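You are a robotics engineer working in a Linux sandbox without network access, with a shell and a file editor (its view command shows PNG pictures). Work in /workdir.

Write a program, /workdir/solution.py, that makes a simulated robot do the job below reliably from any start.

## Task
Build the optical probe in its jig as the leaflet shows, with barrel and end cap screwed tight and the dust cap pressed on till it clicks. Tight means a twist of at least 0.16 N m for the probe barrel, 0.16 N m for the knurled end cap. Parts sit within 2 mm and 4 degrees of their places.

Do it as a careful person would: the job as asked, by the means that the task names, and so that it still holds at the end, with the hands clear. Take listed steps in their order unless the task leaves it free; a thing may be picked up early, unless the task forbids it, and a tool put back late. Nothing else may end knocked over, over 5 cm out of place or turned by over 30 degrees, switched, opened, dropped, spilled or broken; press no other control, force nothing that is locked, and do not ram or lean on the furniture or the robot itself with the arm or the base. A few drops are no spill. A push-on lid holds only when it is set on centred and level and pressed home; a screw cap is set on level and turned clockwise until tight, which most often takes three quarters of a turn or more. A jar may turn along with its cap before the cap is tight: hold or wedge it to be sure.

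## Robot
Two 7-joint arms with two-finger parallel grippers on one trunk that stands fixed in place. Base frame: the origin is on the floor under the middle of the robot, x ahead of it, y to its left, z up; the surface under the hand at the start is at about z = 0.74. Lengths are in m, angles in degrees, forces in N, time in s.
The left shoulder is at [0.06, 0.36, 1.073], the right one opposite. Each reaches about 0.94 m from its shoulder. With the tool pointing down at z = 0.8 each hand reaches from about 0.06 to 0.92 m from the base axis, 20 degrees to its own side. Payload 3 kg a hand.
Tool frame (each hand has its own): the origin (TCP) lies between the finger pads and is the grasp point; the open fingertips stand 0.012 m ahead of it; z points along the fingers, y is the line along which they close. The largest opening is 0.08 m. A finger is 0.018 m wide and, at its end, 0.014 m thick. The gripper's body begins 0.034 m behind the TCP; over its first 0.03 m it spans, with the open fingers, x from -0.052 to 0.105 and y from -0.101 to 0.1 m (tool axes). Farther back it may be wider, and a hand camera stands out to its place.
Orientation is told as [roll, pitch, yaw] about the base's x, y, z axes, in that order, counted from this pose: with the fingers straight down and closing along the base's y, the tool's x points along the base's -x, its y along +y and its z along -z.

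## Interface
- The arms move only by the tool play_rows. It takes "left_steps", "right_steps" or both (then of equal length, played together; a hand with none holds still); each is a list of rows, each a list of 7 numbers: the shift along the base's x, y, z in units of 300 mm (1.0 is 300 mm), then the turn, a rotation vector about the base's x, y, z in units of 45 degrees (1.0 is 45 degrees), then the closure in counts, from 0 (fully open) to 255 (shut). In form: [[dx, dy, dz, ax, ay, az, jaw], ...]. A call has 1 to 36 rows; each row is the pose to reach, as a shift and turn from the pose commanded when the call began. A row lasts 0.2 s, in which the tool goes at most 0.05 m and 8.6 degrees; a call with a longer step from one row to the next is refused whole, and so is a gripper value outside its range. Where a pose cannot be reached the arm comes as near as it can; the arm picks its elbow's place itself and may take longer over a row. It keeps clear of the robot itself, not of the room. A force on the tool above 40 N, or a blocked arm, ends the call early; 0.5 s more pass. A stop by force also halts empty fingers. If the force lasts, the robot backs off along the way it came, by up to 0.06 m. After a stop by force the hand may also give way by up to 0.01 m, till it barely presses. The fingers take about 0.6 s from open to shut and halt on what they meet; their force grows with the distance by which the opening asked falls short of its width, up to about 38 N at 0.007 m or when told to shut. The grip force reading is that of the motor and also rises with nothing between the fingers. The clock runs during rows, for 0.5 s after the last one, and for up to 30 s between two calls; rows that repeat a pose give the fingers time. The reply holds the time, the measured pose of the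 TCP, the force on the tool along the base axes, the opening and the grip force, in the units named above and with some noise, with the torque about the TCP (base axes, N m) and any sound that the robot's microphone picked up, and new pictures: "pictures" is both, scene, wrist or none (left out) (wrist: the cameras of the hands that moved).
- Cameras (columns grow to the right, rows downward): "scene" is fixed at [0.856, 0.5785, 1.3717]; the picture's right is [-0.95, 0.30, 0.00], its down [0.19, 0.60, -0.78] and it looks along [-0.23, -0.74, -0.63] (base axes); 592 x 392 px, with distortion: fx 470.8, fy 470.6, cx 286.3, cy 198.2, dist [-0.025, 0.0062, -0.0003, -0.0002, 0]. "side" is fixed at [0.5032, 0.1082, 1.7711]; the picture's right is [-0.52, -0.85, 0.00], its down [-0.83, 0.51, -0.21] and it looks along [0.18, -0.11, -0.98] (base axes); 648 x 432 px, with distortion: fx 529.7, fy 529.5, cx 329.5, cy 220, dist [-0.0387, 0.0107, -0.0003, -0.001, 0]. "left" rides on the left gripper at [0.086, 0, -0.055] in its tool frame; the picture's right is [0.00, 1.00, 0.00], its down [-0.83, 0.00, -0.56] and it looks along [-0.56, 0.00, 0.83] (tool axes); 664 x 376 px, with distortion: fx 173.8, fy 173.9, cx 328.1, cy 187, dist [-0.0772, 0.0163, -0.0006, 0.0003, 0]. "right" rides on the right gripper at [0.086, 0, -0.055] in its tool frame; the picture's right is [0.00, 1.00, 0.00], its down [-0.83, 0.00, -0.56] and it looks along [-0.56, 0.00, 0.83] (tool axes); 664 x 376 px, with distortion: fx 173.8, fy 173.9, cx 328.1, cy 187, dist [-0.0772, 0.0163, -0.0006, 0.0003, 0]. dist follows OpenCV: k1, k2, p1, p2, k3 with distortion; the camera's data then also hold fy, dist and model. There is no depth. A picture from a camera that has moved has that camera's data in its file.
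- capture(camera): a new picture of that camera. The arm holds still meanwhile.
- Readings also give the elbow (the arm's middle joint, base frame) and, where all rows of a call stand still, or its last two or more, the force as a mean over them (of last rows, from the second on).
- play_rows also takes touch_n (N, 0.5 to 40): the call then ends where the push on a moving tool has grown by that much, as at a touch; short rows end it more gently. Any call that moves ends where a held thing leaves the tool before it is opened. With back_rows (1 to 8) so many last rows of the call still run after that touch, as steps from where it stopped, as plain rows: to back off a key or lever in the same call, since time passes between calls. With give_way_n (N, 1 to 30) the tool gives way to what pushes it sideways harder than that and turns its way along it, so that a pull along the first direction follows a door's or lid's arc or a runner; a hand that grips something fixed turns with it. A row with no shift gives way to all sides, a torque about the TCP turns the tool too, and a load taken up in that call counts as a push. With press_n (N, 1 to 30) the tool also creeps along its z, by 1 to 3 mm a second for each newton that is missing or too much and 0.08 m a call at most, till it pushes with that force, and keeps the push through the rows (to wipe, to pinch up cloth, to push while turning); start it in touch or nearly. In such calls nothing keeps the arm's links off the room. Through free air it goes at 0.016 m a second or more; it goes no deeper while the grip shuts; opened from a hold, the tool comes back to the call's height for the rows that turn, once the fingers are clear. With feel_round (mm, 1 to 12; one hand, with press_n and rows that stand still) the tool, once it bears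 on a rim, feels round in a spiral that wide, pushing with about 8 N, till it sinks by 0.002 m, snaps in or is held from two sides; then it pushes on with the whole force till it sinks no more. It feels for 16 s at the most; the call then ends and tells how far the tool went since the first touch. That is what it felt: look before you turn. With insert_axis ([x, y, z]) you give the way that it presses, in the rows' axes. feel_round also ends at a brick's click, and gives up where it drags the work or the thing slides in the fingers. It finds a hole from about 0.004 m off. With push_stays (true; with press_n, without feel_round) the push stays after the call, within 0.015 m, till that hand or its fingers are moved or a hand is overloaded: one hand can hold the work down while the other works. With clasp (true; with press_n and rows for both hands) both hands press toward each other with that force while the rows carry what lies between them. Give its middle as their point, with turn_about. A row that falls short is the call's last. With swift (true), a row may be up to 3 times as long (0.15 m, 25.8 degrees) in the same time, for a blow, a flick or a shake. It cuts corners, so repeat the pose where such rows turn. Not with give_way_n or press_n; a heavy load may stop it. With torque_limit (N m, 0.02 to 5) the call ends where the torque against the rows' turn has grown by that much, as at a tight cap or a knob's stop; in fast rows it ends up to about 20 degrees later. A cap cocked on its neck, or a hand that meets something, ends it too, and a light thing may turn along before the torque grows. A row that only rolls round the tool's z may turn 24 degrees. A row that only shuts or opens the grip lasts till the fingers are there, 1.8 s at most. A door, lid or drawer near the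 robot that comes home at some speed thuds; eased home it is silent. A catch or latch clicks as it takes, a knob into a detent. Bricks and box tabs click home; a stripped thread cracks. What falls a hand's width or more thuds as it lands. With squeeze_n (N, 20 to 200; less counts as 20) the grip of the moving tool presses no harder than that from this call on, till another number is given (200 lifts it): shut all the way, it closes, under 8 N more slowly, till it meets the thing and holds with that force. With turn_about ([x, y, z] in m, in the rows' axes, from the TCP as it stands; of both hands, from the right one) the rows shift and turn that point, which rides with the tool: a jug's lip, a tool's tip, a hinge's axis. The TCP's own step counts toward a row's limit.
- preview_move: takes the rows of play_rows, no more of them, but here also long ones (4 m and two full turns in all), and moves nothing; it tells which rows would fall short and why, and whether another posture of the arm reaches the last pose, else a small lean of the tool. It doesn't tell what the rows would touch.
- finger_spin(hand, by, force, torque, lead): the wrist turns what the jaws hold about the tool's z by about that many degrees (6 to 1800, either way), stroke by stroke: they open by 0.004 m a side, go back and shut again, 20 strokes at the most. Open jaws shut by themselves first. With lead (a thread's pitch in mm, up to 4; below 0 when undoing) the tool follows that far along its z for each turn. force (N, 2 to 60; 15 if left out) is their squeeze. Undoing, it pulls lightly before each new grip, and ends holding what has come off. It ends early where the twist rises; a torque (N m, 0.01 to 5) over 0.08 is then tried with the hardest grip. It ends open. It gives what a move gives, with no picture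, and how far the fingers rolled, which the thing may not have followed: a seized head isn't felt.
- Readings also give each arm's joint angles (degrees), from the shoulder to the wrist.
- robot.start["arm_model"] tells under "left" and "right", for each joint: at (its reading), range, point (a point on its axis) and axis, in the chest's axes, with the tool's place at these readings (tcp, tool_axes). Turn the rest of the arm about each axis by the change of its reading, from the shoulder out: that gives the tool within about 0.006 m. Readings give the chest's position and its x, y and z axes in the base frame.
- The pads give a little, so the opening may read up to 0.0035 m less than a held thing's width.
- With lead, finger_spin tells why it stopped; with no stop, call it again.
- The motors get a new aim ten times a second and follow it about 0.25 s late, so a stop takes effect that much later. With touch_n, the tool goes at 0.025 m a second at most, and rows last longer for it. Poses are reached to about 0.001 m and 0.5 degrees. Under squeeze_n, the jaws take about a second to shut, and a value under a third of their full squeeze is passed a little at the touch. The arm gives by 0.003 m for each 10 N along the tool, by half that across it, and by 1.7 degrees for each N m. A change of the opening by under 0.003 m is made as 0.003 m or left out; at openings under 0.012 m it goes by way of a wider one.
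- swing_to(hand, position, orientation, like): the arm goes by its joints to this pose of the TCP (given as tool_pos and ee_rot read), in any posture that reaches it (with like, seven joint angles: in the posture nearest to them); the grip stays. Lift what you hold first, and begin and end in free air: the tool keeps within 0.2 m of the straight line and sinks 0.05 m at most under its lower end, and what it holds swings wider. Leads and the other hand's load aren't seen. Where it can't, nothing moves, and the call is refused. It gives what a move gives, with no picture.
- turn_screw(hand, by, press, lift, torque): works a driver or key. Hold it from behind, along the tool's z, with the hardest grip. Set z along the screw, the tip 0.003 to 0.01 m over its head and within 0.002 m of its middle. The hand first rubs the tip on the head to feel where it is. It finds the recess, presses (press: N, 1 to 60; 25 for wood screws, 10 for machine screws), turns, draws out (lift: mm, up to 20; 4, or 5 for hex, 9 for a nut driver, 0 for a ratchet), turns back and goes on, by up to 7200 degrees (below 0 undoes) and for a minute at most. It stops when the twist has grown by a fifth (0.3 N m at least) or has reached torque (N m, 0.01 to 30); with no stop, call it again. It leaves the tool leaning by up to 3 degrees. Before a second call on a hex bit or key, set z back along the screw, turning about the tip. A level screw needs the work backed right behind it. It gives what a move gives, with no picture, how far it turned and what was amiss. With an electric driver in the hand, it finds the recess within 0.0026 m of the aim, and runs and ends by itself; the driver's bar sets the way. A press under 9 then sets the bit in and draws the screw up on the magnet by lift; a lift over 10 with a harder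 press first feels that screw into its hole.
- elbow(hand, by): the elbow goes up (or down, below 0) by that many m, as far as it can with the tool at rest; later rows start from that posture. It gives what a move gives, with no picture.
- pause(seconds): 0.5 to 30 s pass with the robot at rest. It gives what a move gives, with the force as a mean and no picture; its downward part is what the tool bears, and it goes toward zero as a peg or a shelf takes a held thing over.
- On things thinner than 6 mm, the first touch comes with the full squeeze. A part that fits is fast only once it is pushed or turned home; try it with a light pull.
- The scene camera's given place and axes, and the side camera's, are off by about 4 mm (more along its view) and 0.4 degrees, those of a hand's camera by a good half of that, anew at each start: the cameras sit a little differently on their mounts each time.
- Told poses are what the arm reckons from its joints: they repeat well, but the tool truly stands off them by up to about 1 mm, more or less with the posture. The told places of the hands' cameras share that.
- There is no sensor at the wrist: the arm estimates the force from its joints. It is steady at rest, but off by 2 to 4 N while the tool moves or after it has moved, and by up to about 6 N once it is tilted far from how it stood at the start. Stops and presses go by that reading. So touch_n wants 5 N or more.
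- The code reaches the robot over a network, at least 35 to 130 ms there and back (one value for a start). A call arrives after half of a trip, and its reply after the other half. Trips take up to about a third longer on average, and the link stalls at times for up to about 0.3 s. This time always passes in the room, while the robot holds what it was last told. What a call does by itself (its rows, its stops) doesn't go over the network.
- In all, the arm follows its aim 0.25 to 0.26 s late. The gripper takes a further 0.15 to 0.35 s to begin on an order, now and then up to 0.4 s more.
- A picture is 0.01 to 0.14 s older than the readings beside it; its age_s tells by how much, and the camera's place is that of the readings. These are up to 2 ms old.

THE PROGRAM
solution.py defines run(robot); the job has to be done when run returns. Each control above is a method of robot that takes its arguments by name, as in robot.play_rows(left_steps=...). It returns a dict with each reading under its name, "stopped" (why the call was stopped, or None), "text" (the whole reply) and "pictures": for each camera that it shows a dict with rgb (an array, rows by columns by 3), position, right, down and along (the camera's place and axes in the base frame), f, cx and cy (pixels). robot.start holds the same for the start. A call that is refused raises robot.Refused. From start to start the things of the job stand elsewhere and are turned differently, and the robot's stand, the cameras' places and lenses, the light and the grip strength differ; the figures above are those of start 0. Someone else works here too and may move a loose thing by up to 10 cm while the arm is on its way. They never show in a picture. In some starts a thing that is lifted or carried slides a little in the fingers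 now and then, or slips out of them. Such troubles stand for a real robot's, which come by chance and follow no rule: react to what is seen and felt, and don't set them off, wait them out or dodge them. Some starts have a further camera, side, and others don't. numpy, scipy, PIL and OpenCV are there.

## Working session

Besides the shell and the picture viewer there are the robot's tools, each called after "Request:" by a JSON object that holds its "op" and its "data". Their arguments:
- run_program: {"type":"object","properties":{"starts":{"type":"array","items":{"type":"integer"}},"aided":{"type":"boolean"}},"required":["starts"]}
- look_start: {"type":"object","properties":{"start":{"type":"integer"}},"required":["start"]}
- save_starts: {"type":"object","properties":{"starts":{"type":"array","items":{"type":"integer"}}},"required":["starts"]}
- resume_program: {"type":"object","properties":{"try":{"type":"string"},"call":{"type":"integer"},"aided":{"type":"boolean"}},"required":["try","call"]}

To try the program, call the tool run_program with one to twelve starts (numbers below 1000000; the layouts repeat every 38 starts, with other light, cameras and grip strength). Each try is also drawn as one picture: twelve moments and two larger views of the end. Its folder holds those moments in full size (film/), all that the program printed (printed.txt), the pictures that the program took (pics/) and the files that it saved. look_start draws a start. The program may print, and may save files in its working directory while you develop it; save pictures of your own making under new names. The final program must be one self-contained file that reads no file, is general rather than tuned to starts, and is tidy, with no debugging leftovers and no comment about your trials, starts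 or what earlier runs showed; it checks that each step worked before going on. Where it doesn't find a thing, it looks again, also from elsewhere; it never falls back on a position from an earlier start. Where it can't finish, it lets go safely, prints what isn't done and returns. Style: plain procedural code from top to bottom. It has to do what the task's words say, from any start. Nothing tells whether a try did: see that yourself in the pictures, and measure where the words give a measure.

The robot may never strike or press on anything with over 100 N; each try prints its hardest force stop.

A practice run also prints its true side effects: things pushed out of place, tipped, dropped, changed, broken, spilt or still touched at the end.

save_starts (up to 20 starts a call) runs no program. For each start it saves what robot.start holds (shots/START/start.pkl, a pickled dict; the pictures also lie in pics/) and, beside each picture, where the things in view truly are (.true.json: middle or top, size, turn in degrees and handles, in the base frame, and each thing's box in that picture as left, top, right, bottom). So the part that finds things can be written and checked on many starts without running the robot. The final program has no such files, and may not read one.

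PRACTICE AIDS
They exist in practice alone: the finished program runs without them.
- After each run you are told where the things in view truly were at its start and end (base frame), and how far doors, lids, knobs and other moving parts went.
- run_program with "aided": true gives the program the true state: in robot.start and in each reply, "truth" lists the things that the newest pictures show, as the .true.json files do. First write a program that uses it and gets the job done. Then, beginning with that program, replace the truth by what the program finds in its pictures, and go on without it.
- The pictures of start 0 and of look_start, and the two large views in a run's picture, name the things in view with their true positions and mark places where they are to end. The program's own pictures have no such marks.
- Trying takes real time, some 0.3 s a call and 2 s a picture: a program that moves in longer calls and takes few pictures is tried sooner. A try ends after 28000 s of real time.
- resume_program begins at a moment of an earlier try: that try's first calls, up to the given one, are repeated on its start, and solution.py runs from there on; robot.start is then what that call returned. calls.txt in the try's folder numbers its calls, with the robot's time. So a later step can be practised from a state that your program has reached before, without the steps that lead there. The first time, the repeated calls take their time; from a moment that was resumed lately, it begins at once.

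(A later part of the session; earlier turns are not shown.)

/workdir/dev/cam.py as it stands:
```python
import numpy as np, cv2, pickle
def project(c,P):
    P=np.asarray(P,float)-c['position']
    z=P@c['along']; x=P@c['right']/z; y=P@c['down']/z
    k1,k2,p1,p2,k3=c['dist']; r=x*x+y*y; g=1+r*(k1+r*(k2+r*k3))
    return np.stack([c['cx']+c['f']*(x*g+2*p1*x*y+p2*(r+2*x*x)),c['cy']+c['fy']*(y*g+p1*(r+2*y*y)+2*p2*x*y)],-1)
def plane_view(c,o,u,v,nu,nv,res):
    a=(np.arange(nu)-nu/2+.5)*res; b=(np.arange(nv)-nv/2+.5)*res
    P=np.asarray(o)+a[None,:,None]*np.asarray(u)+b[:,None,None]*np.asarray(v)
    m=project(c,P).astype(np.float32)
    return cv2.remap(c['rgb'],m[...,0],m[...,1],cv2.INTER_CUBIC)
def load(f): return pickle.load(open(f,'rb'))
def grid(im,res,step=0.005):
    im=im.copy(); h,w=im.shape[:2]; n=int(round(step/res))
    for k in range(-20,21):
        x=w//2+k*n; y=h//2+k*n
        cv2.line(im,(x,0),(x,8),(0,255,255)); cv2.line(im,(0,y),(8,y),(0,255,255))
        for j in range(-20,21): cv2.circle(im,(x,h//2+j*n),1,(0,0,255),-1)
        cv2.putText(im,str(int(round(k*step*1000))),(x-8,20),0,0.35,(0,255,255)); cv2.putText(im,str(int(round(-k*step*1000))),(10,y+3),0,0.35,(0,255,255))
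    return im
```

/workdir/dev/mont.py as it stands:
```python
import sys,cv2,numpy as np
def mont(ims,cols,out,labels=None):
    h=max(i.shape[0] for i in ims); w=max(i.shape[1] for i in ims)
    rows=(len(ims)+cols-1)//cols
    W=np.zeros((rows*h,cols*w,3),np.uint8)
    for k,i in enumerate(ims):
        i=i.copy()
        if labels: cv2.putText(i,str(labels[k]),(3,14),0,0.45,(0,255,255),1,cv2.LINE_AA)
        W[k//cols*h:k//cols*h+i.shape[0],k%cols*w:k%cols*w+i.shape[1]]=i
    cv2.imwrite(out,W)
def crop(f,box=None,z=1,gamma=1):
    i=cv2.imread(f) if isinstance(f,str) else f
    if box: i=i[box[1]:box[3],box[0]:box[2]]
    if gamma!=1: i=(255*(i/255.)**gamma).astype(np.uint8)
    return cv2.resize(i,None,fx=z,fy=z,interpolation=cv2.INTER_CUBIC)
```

View /workdir/view/b.png

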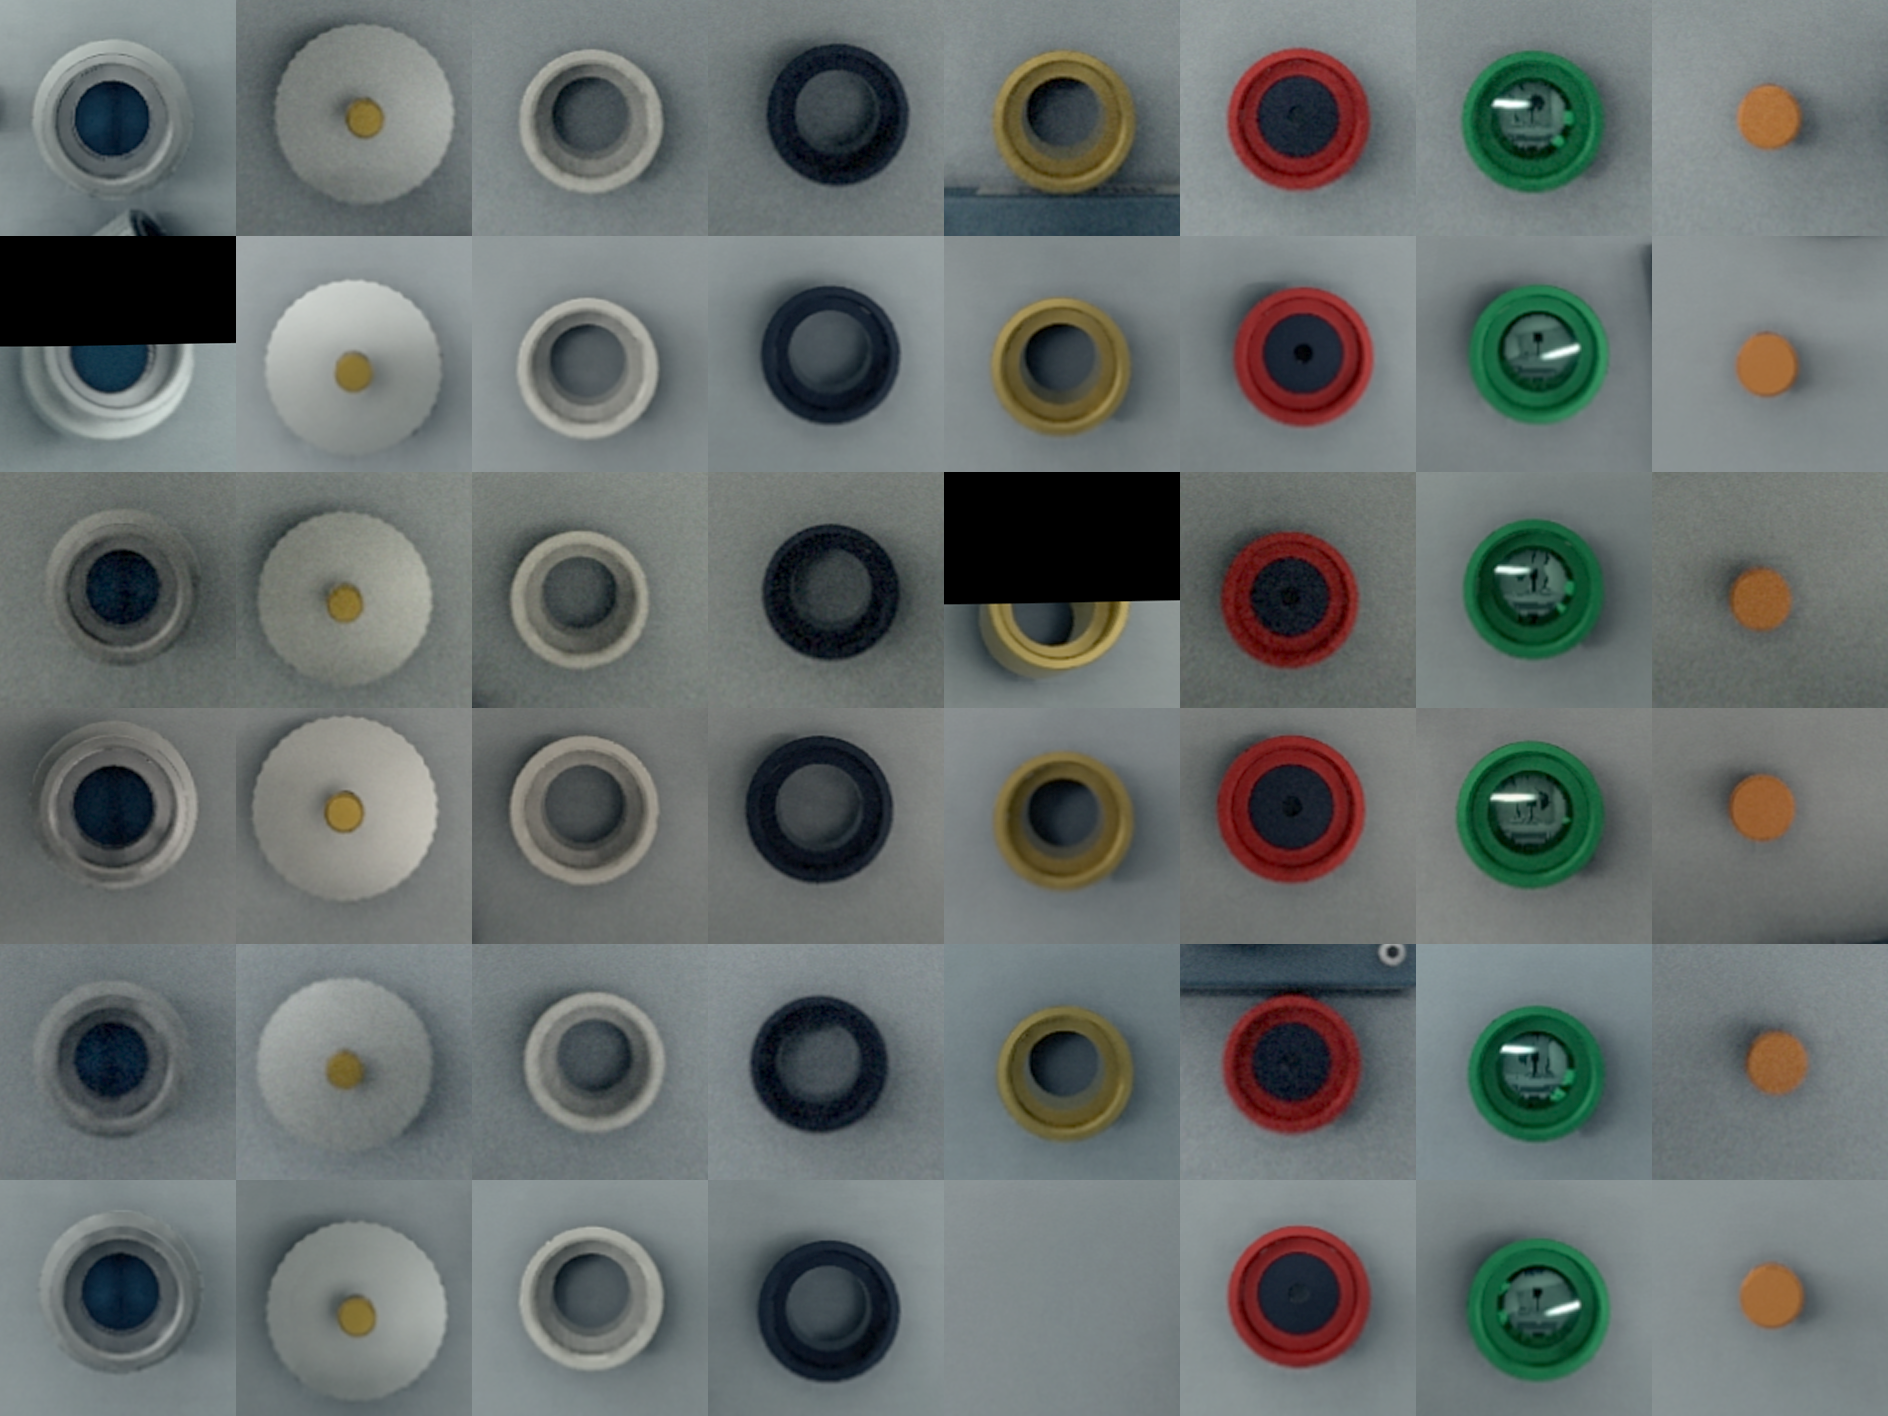

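```bash
cd /workdir; python3 -c "
import sys,glob; sys.path.insert(0,'dev')
from mont import *
from cam import *
from scipy.ndimage import gaussian_filter1d as gf
ims=[]
for d in ['runs/008_start4','runs/008_start14','runs/008_start7']:
    t=load(d+'/T.pkl')['probe barrel']; c=load(d+'/barrel.pkl'); a=np.radians(t['yaw']); u=np.array([np.cos(a),np.sin(a),0]); v=np.cross(u,[0,0,1])
    print(t['yaw'],c['position']-t['centre'])
    ims.append(grid(crop(plane_view(c,t['centre'],u,v,640,300,0.00025)[:,:,::-1],None,1,0.6),0.00025,0.01))
ims+=[cv2.resize(crop('runs/008_start%d/pics/'%s+sorted(__import__('os').listdir('runs/008_start%d/pics'%s))[k],None,1,0.8),(640,362)) for s,k in [(4,7),(14,5),(7,7)]]
mont(ims,3,'view/b.png')
" ; ls runs/008_start4/pics | head -12
```

```text
-111.0 [-0.0152 -0.0013  0.1472]
103.0 [ 0.0158 -0.0034  0.1475]
17.0 [-0.0106 -0.0322  0.1374]
000_left.json
000_left.png
000_right.json
000_right.png
000_scene.json
000_scene.png
000_side.json
000_side.png
002_left.json
002_left.png
004_left.json
004_left.png
```

View /workdir/view/b.png

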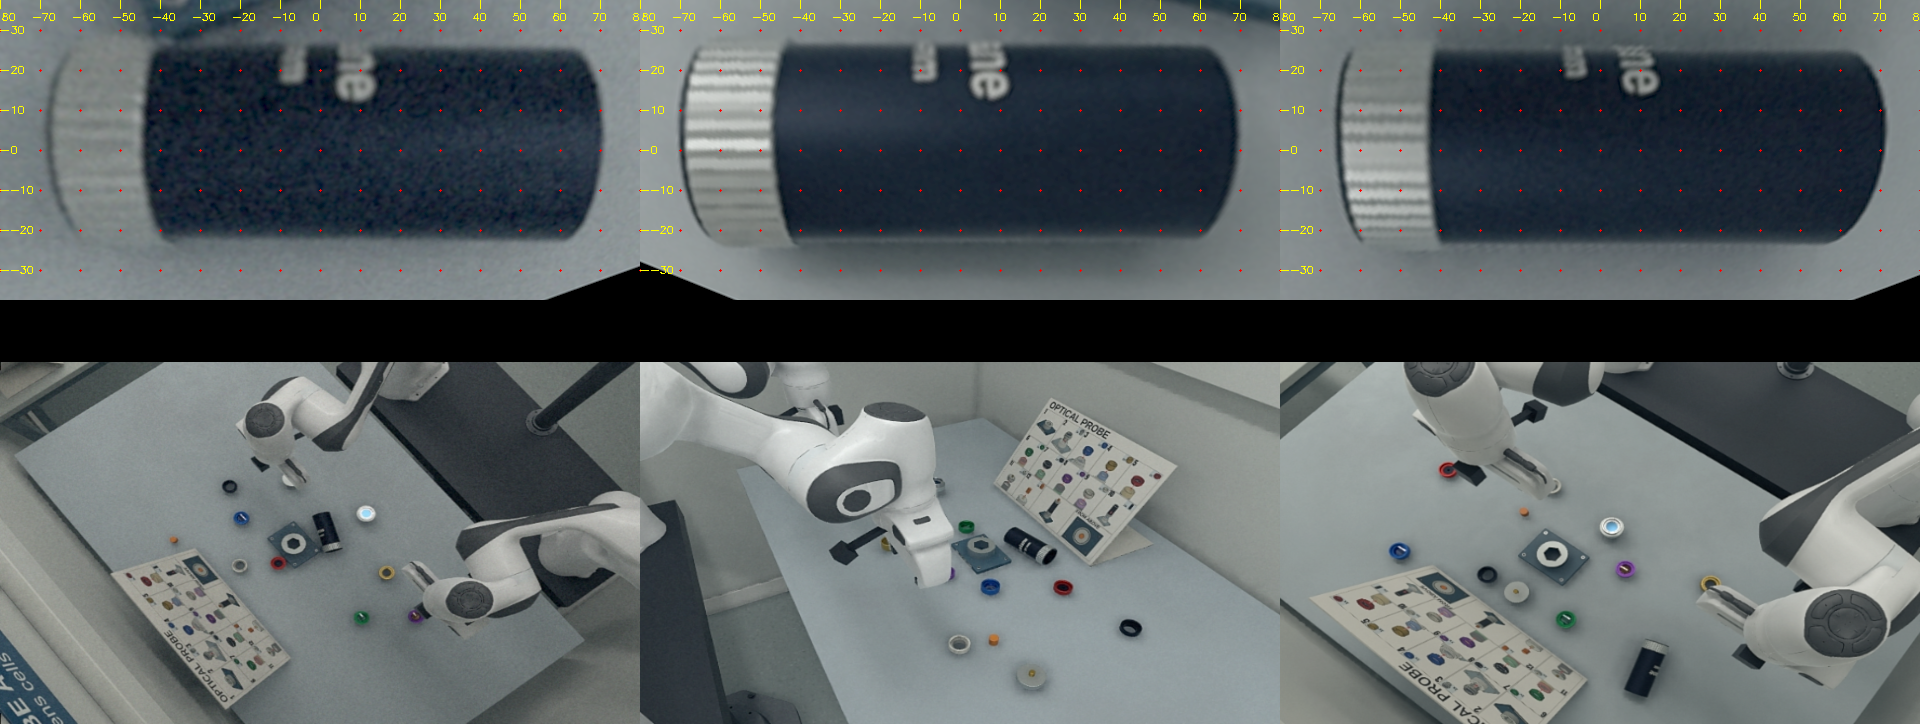

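```bash
cd /workdir; cat > dev/t2.py <<'E'
import sys,glob; sys.path.insert(0,'dev')
from cam import *
from mont import *
np.set_printoptions(suppress=True,precision=2,linewidth=150)
D={}; ims=[]
for d in sorted(glob.glob('runs/008*')):
    T=load(d+'/T.pkl')
    for k in range(6):
        c=load(f'{d}/sur{k}.pkl')
        o=c['position']+[0.11,0,0]; o[2]=0.755
        im=plane_view(c,o,[0,1,0],[1,0,0],400,270,0.0015)
        bg=cv2.resize(cv2.medianBlur(cv2.resize(im,None,fx=.25,fy=.25,interpolation=cv2.INTER_AREA),31),im.shape[1::-1]).astype(np.float32)
        L=np.log((cv2.GaussianBlur(im.astype(np.float32),(0,0),1)+10)/(bg+10))
        if d.endswith('29'): ims.append(np.clip(np.exp(L)*140,0,255).astype(np.uint8)[:,:,::-1])
        for n,t in T.items():
            if 'leaf' in n: continue
            P=np.array(t['centre']); 
            q=(P-o)[:2]/0.0015+[134.5,199.5]
            if not(20<q[0]<230 and 50<q[1]<350): continue
            yy,xx=np.mgrid[:270,:400]; r=np.hypot(yy-q[0],xx-q[1])*1.5
            m=(r<5) if 'dust' in n else (r<17)&(r>12)
            l=np.median(L[m],0); D.setdefault(n,[]).append([l[0]-l[1],l[2]-l[1],l.mean()])
for n,a in D.items():
    a=np.array(a); print(n.ljust(20),len(a),'med',np.median(a,0),'min',a.min(0),'max',a.max(0))
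mont([crop(i,None,1.6) for i in ims],3,'view/b.png')
E
python3 dev/t2.py
```

```text
purple filter cell   10 med [ 0.65  0.84 -0.79] min [ 0.55  0.65 -1.  ] max [ 0.78  1.12 -0.38]
probe nose           7 med [-0.   -0.02 -0.27] min [-0.03 -0.03 -0.35] max [ 0.04  0.01 -0.22]
blue lens cell       10 med [-0.73  0.68 -1.06] min [-0.79  0.59 -1.22] max [-0.54  0.76 -0.88]
spacer tube          11 med [ 0.22 -0.58 -0.65] min [ 0.16 -0.76 -0.83] max [ 0.27 -0.44 -0.28]
black baffle ring    8 med [-0.14  0.2  -1.66] min [-0.24  0.09 -1.93] max [-0.03  0.25 -1.07]
probe barrel         6 med [-0.18  0.27 -1.48] min [-0.21  0.2  -1.56] max [-0.12  0.3  -1.02]
knurled end cap      9 med [ 0.03 -0.05 -0.03] min [ 0.02 -0.06 -0.11] max [ 0.04 -0.04  0.3 ]
dust cap             8 med [ 0.6  -0.72 -0.36] min [ 0.53 -0.76 -0.46] max [ 0.61 -0.53 -0.29]
green lens cell      10 med [-1.15 -0.49 -1.2 ] min [-1.35 -0.54 -1.31] max [-0.95 -0.39 -0.73]
pressure ring        10 med [ 0.05 -0.05 -0.19] min [ 0.03 -0.06 -0.27] max [ 0.06 -0.05 -0.07]
red aperture stop    9 med [ 1.31  0.06 -1.26] min [ 1.24  0.01 -1.33] max [ 1.4   0.1  -0.72]
```

View /workdir/view/b.png

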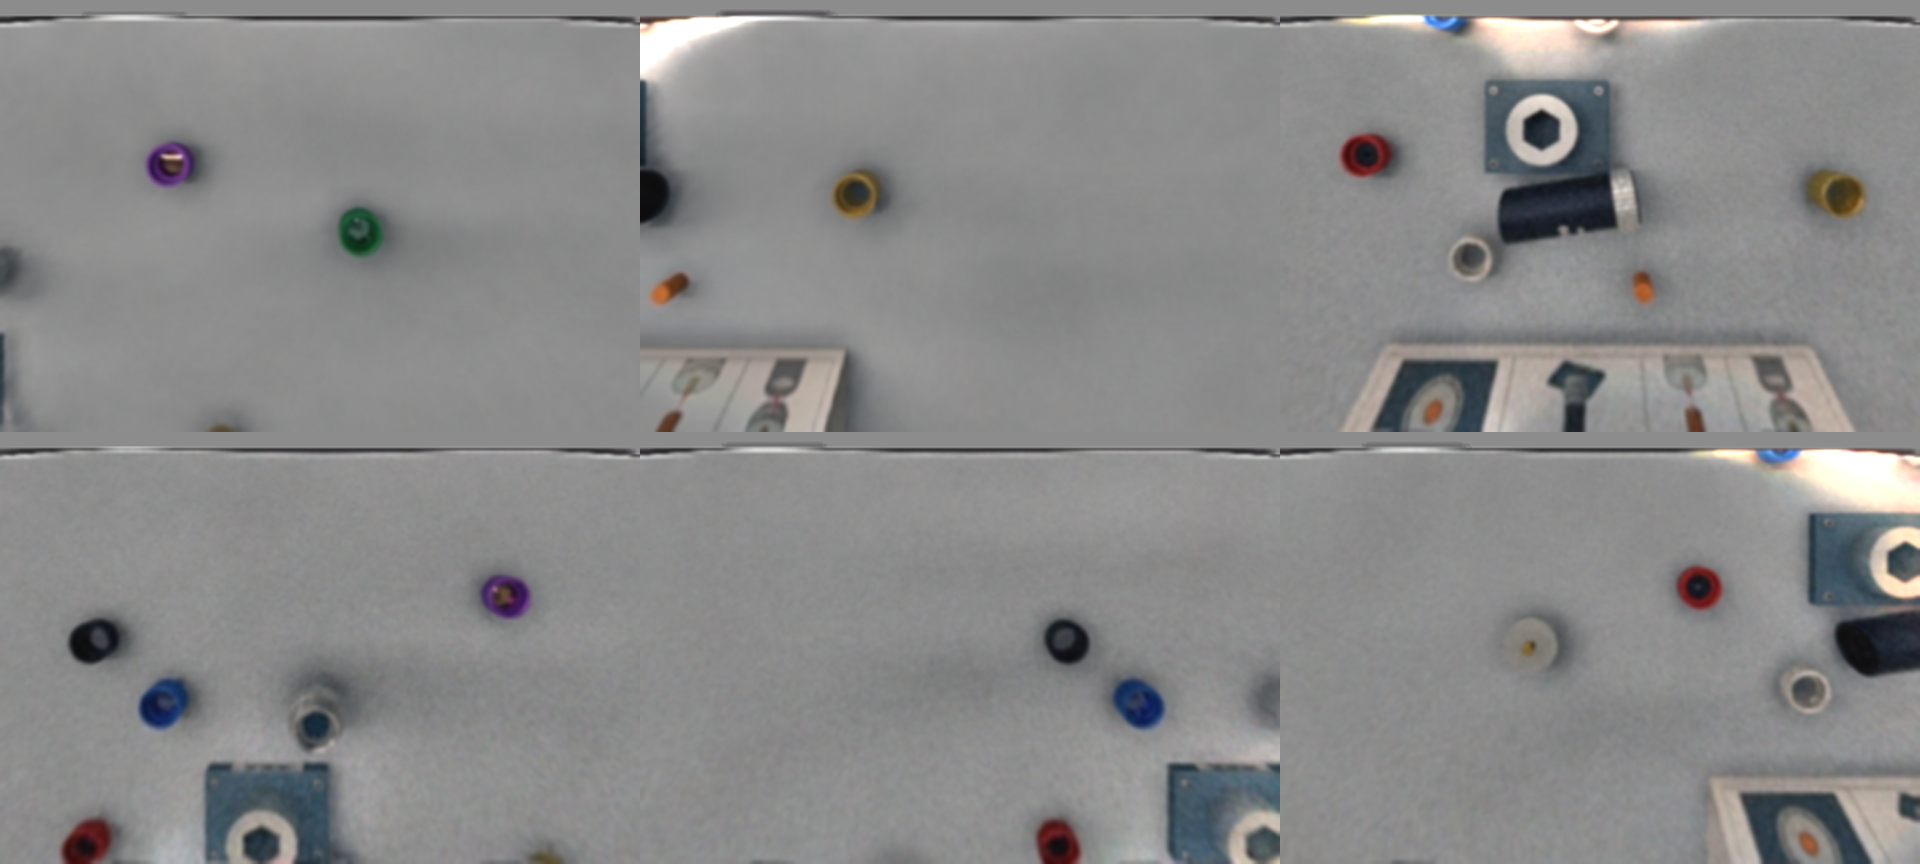

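```bash
cd /workdir; cat > dev/t3.py <<'E'
import sys,glob; sys.path.insert(0,'dev')
from cam import *
from mont import *
ims=[]
for f,cen,yaw in [('runs/003_start2/leaf11.pkl',[0.949,0.01],-84),('runs/003_start2/side.pkl',[0.949,0.01],-84),('runs/008_start29/sur2.pkl',[0.973,-0.1],-90),('runs/008_start7/sur3.pkl',[0.882,-0.077],-91)]:
    c=load(f); a=np.radians(yaw+90); fw=np.array([np.cos(a),np.sin(a),0]); rt=np.array([np.sin(a),-np.cos(a),0])
    lean=np.radians(28); up=fw*np.sin(lean)+np.array([0,0,np.cos(lean)])
    o=np.r_[cen,0.74]-fw*0.0965+up*0.15
    ims.append(grid(crop(plane_view(c,o,rt,-up,900,660,0.0005)[:,:,::-1],None,1,0.7),0.0005,0.02))
mont(ims,2,'view/b.png')
E
python3 dev/t3.py
```

```text
(no output)
```

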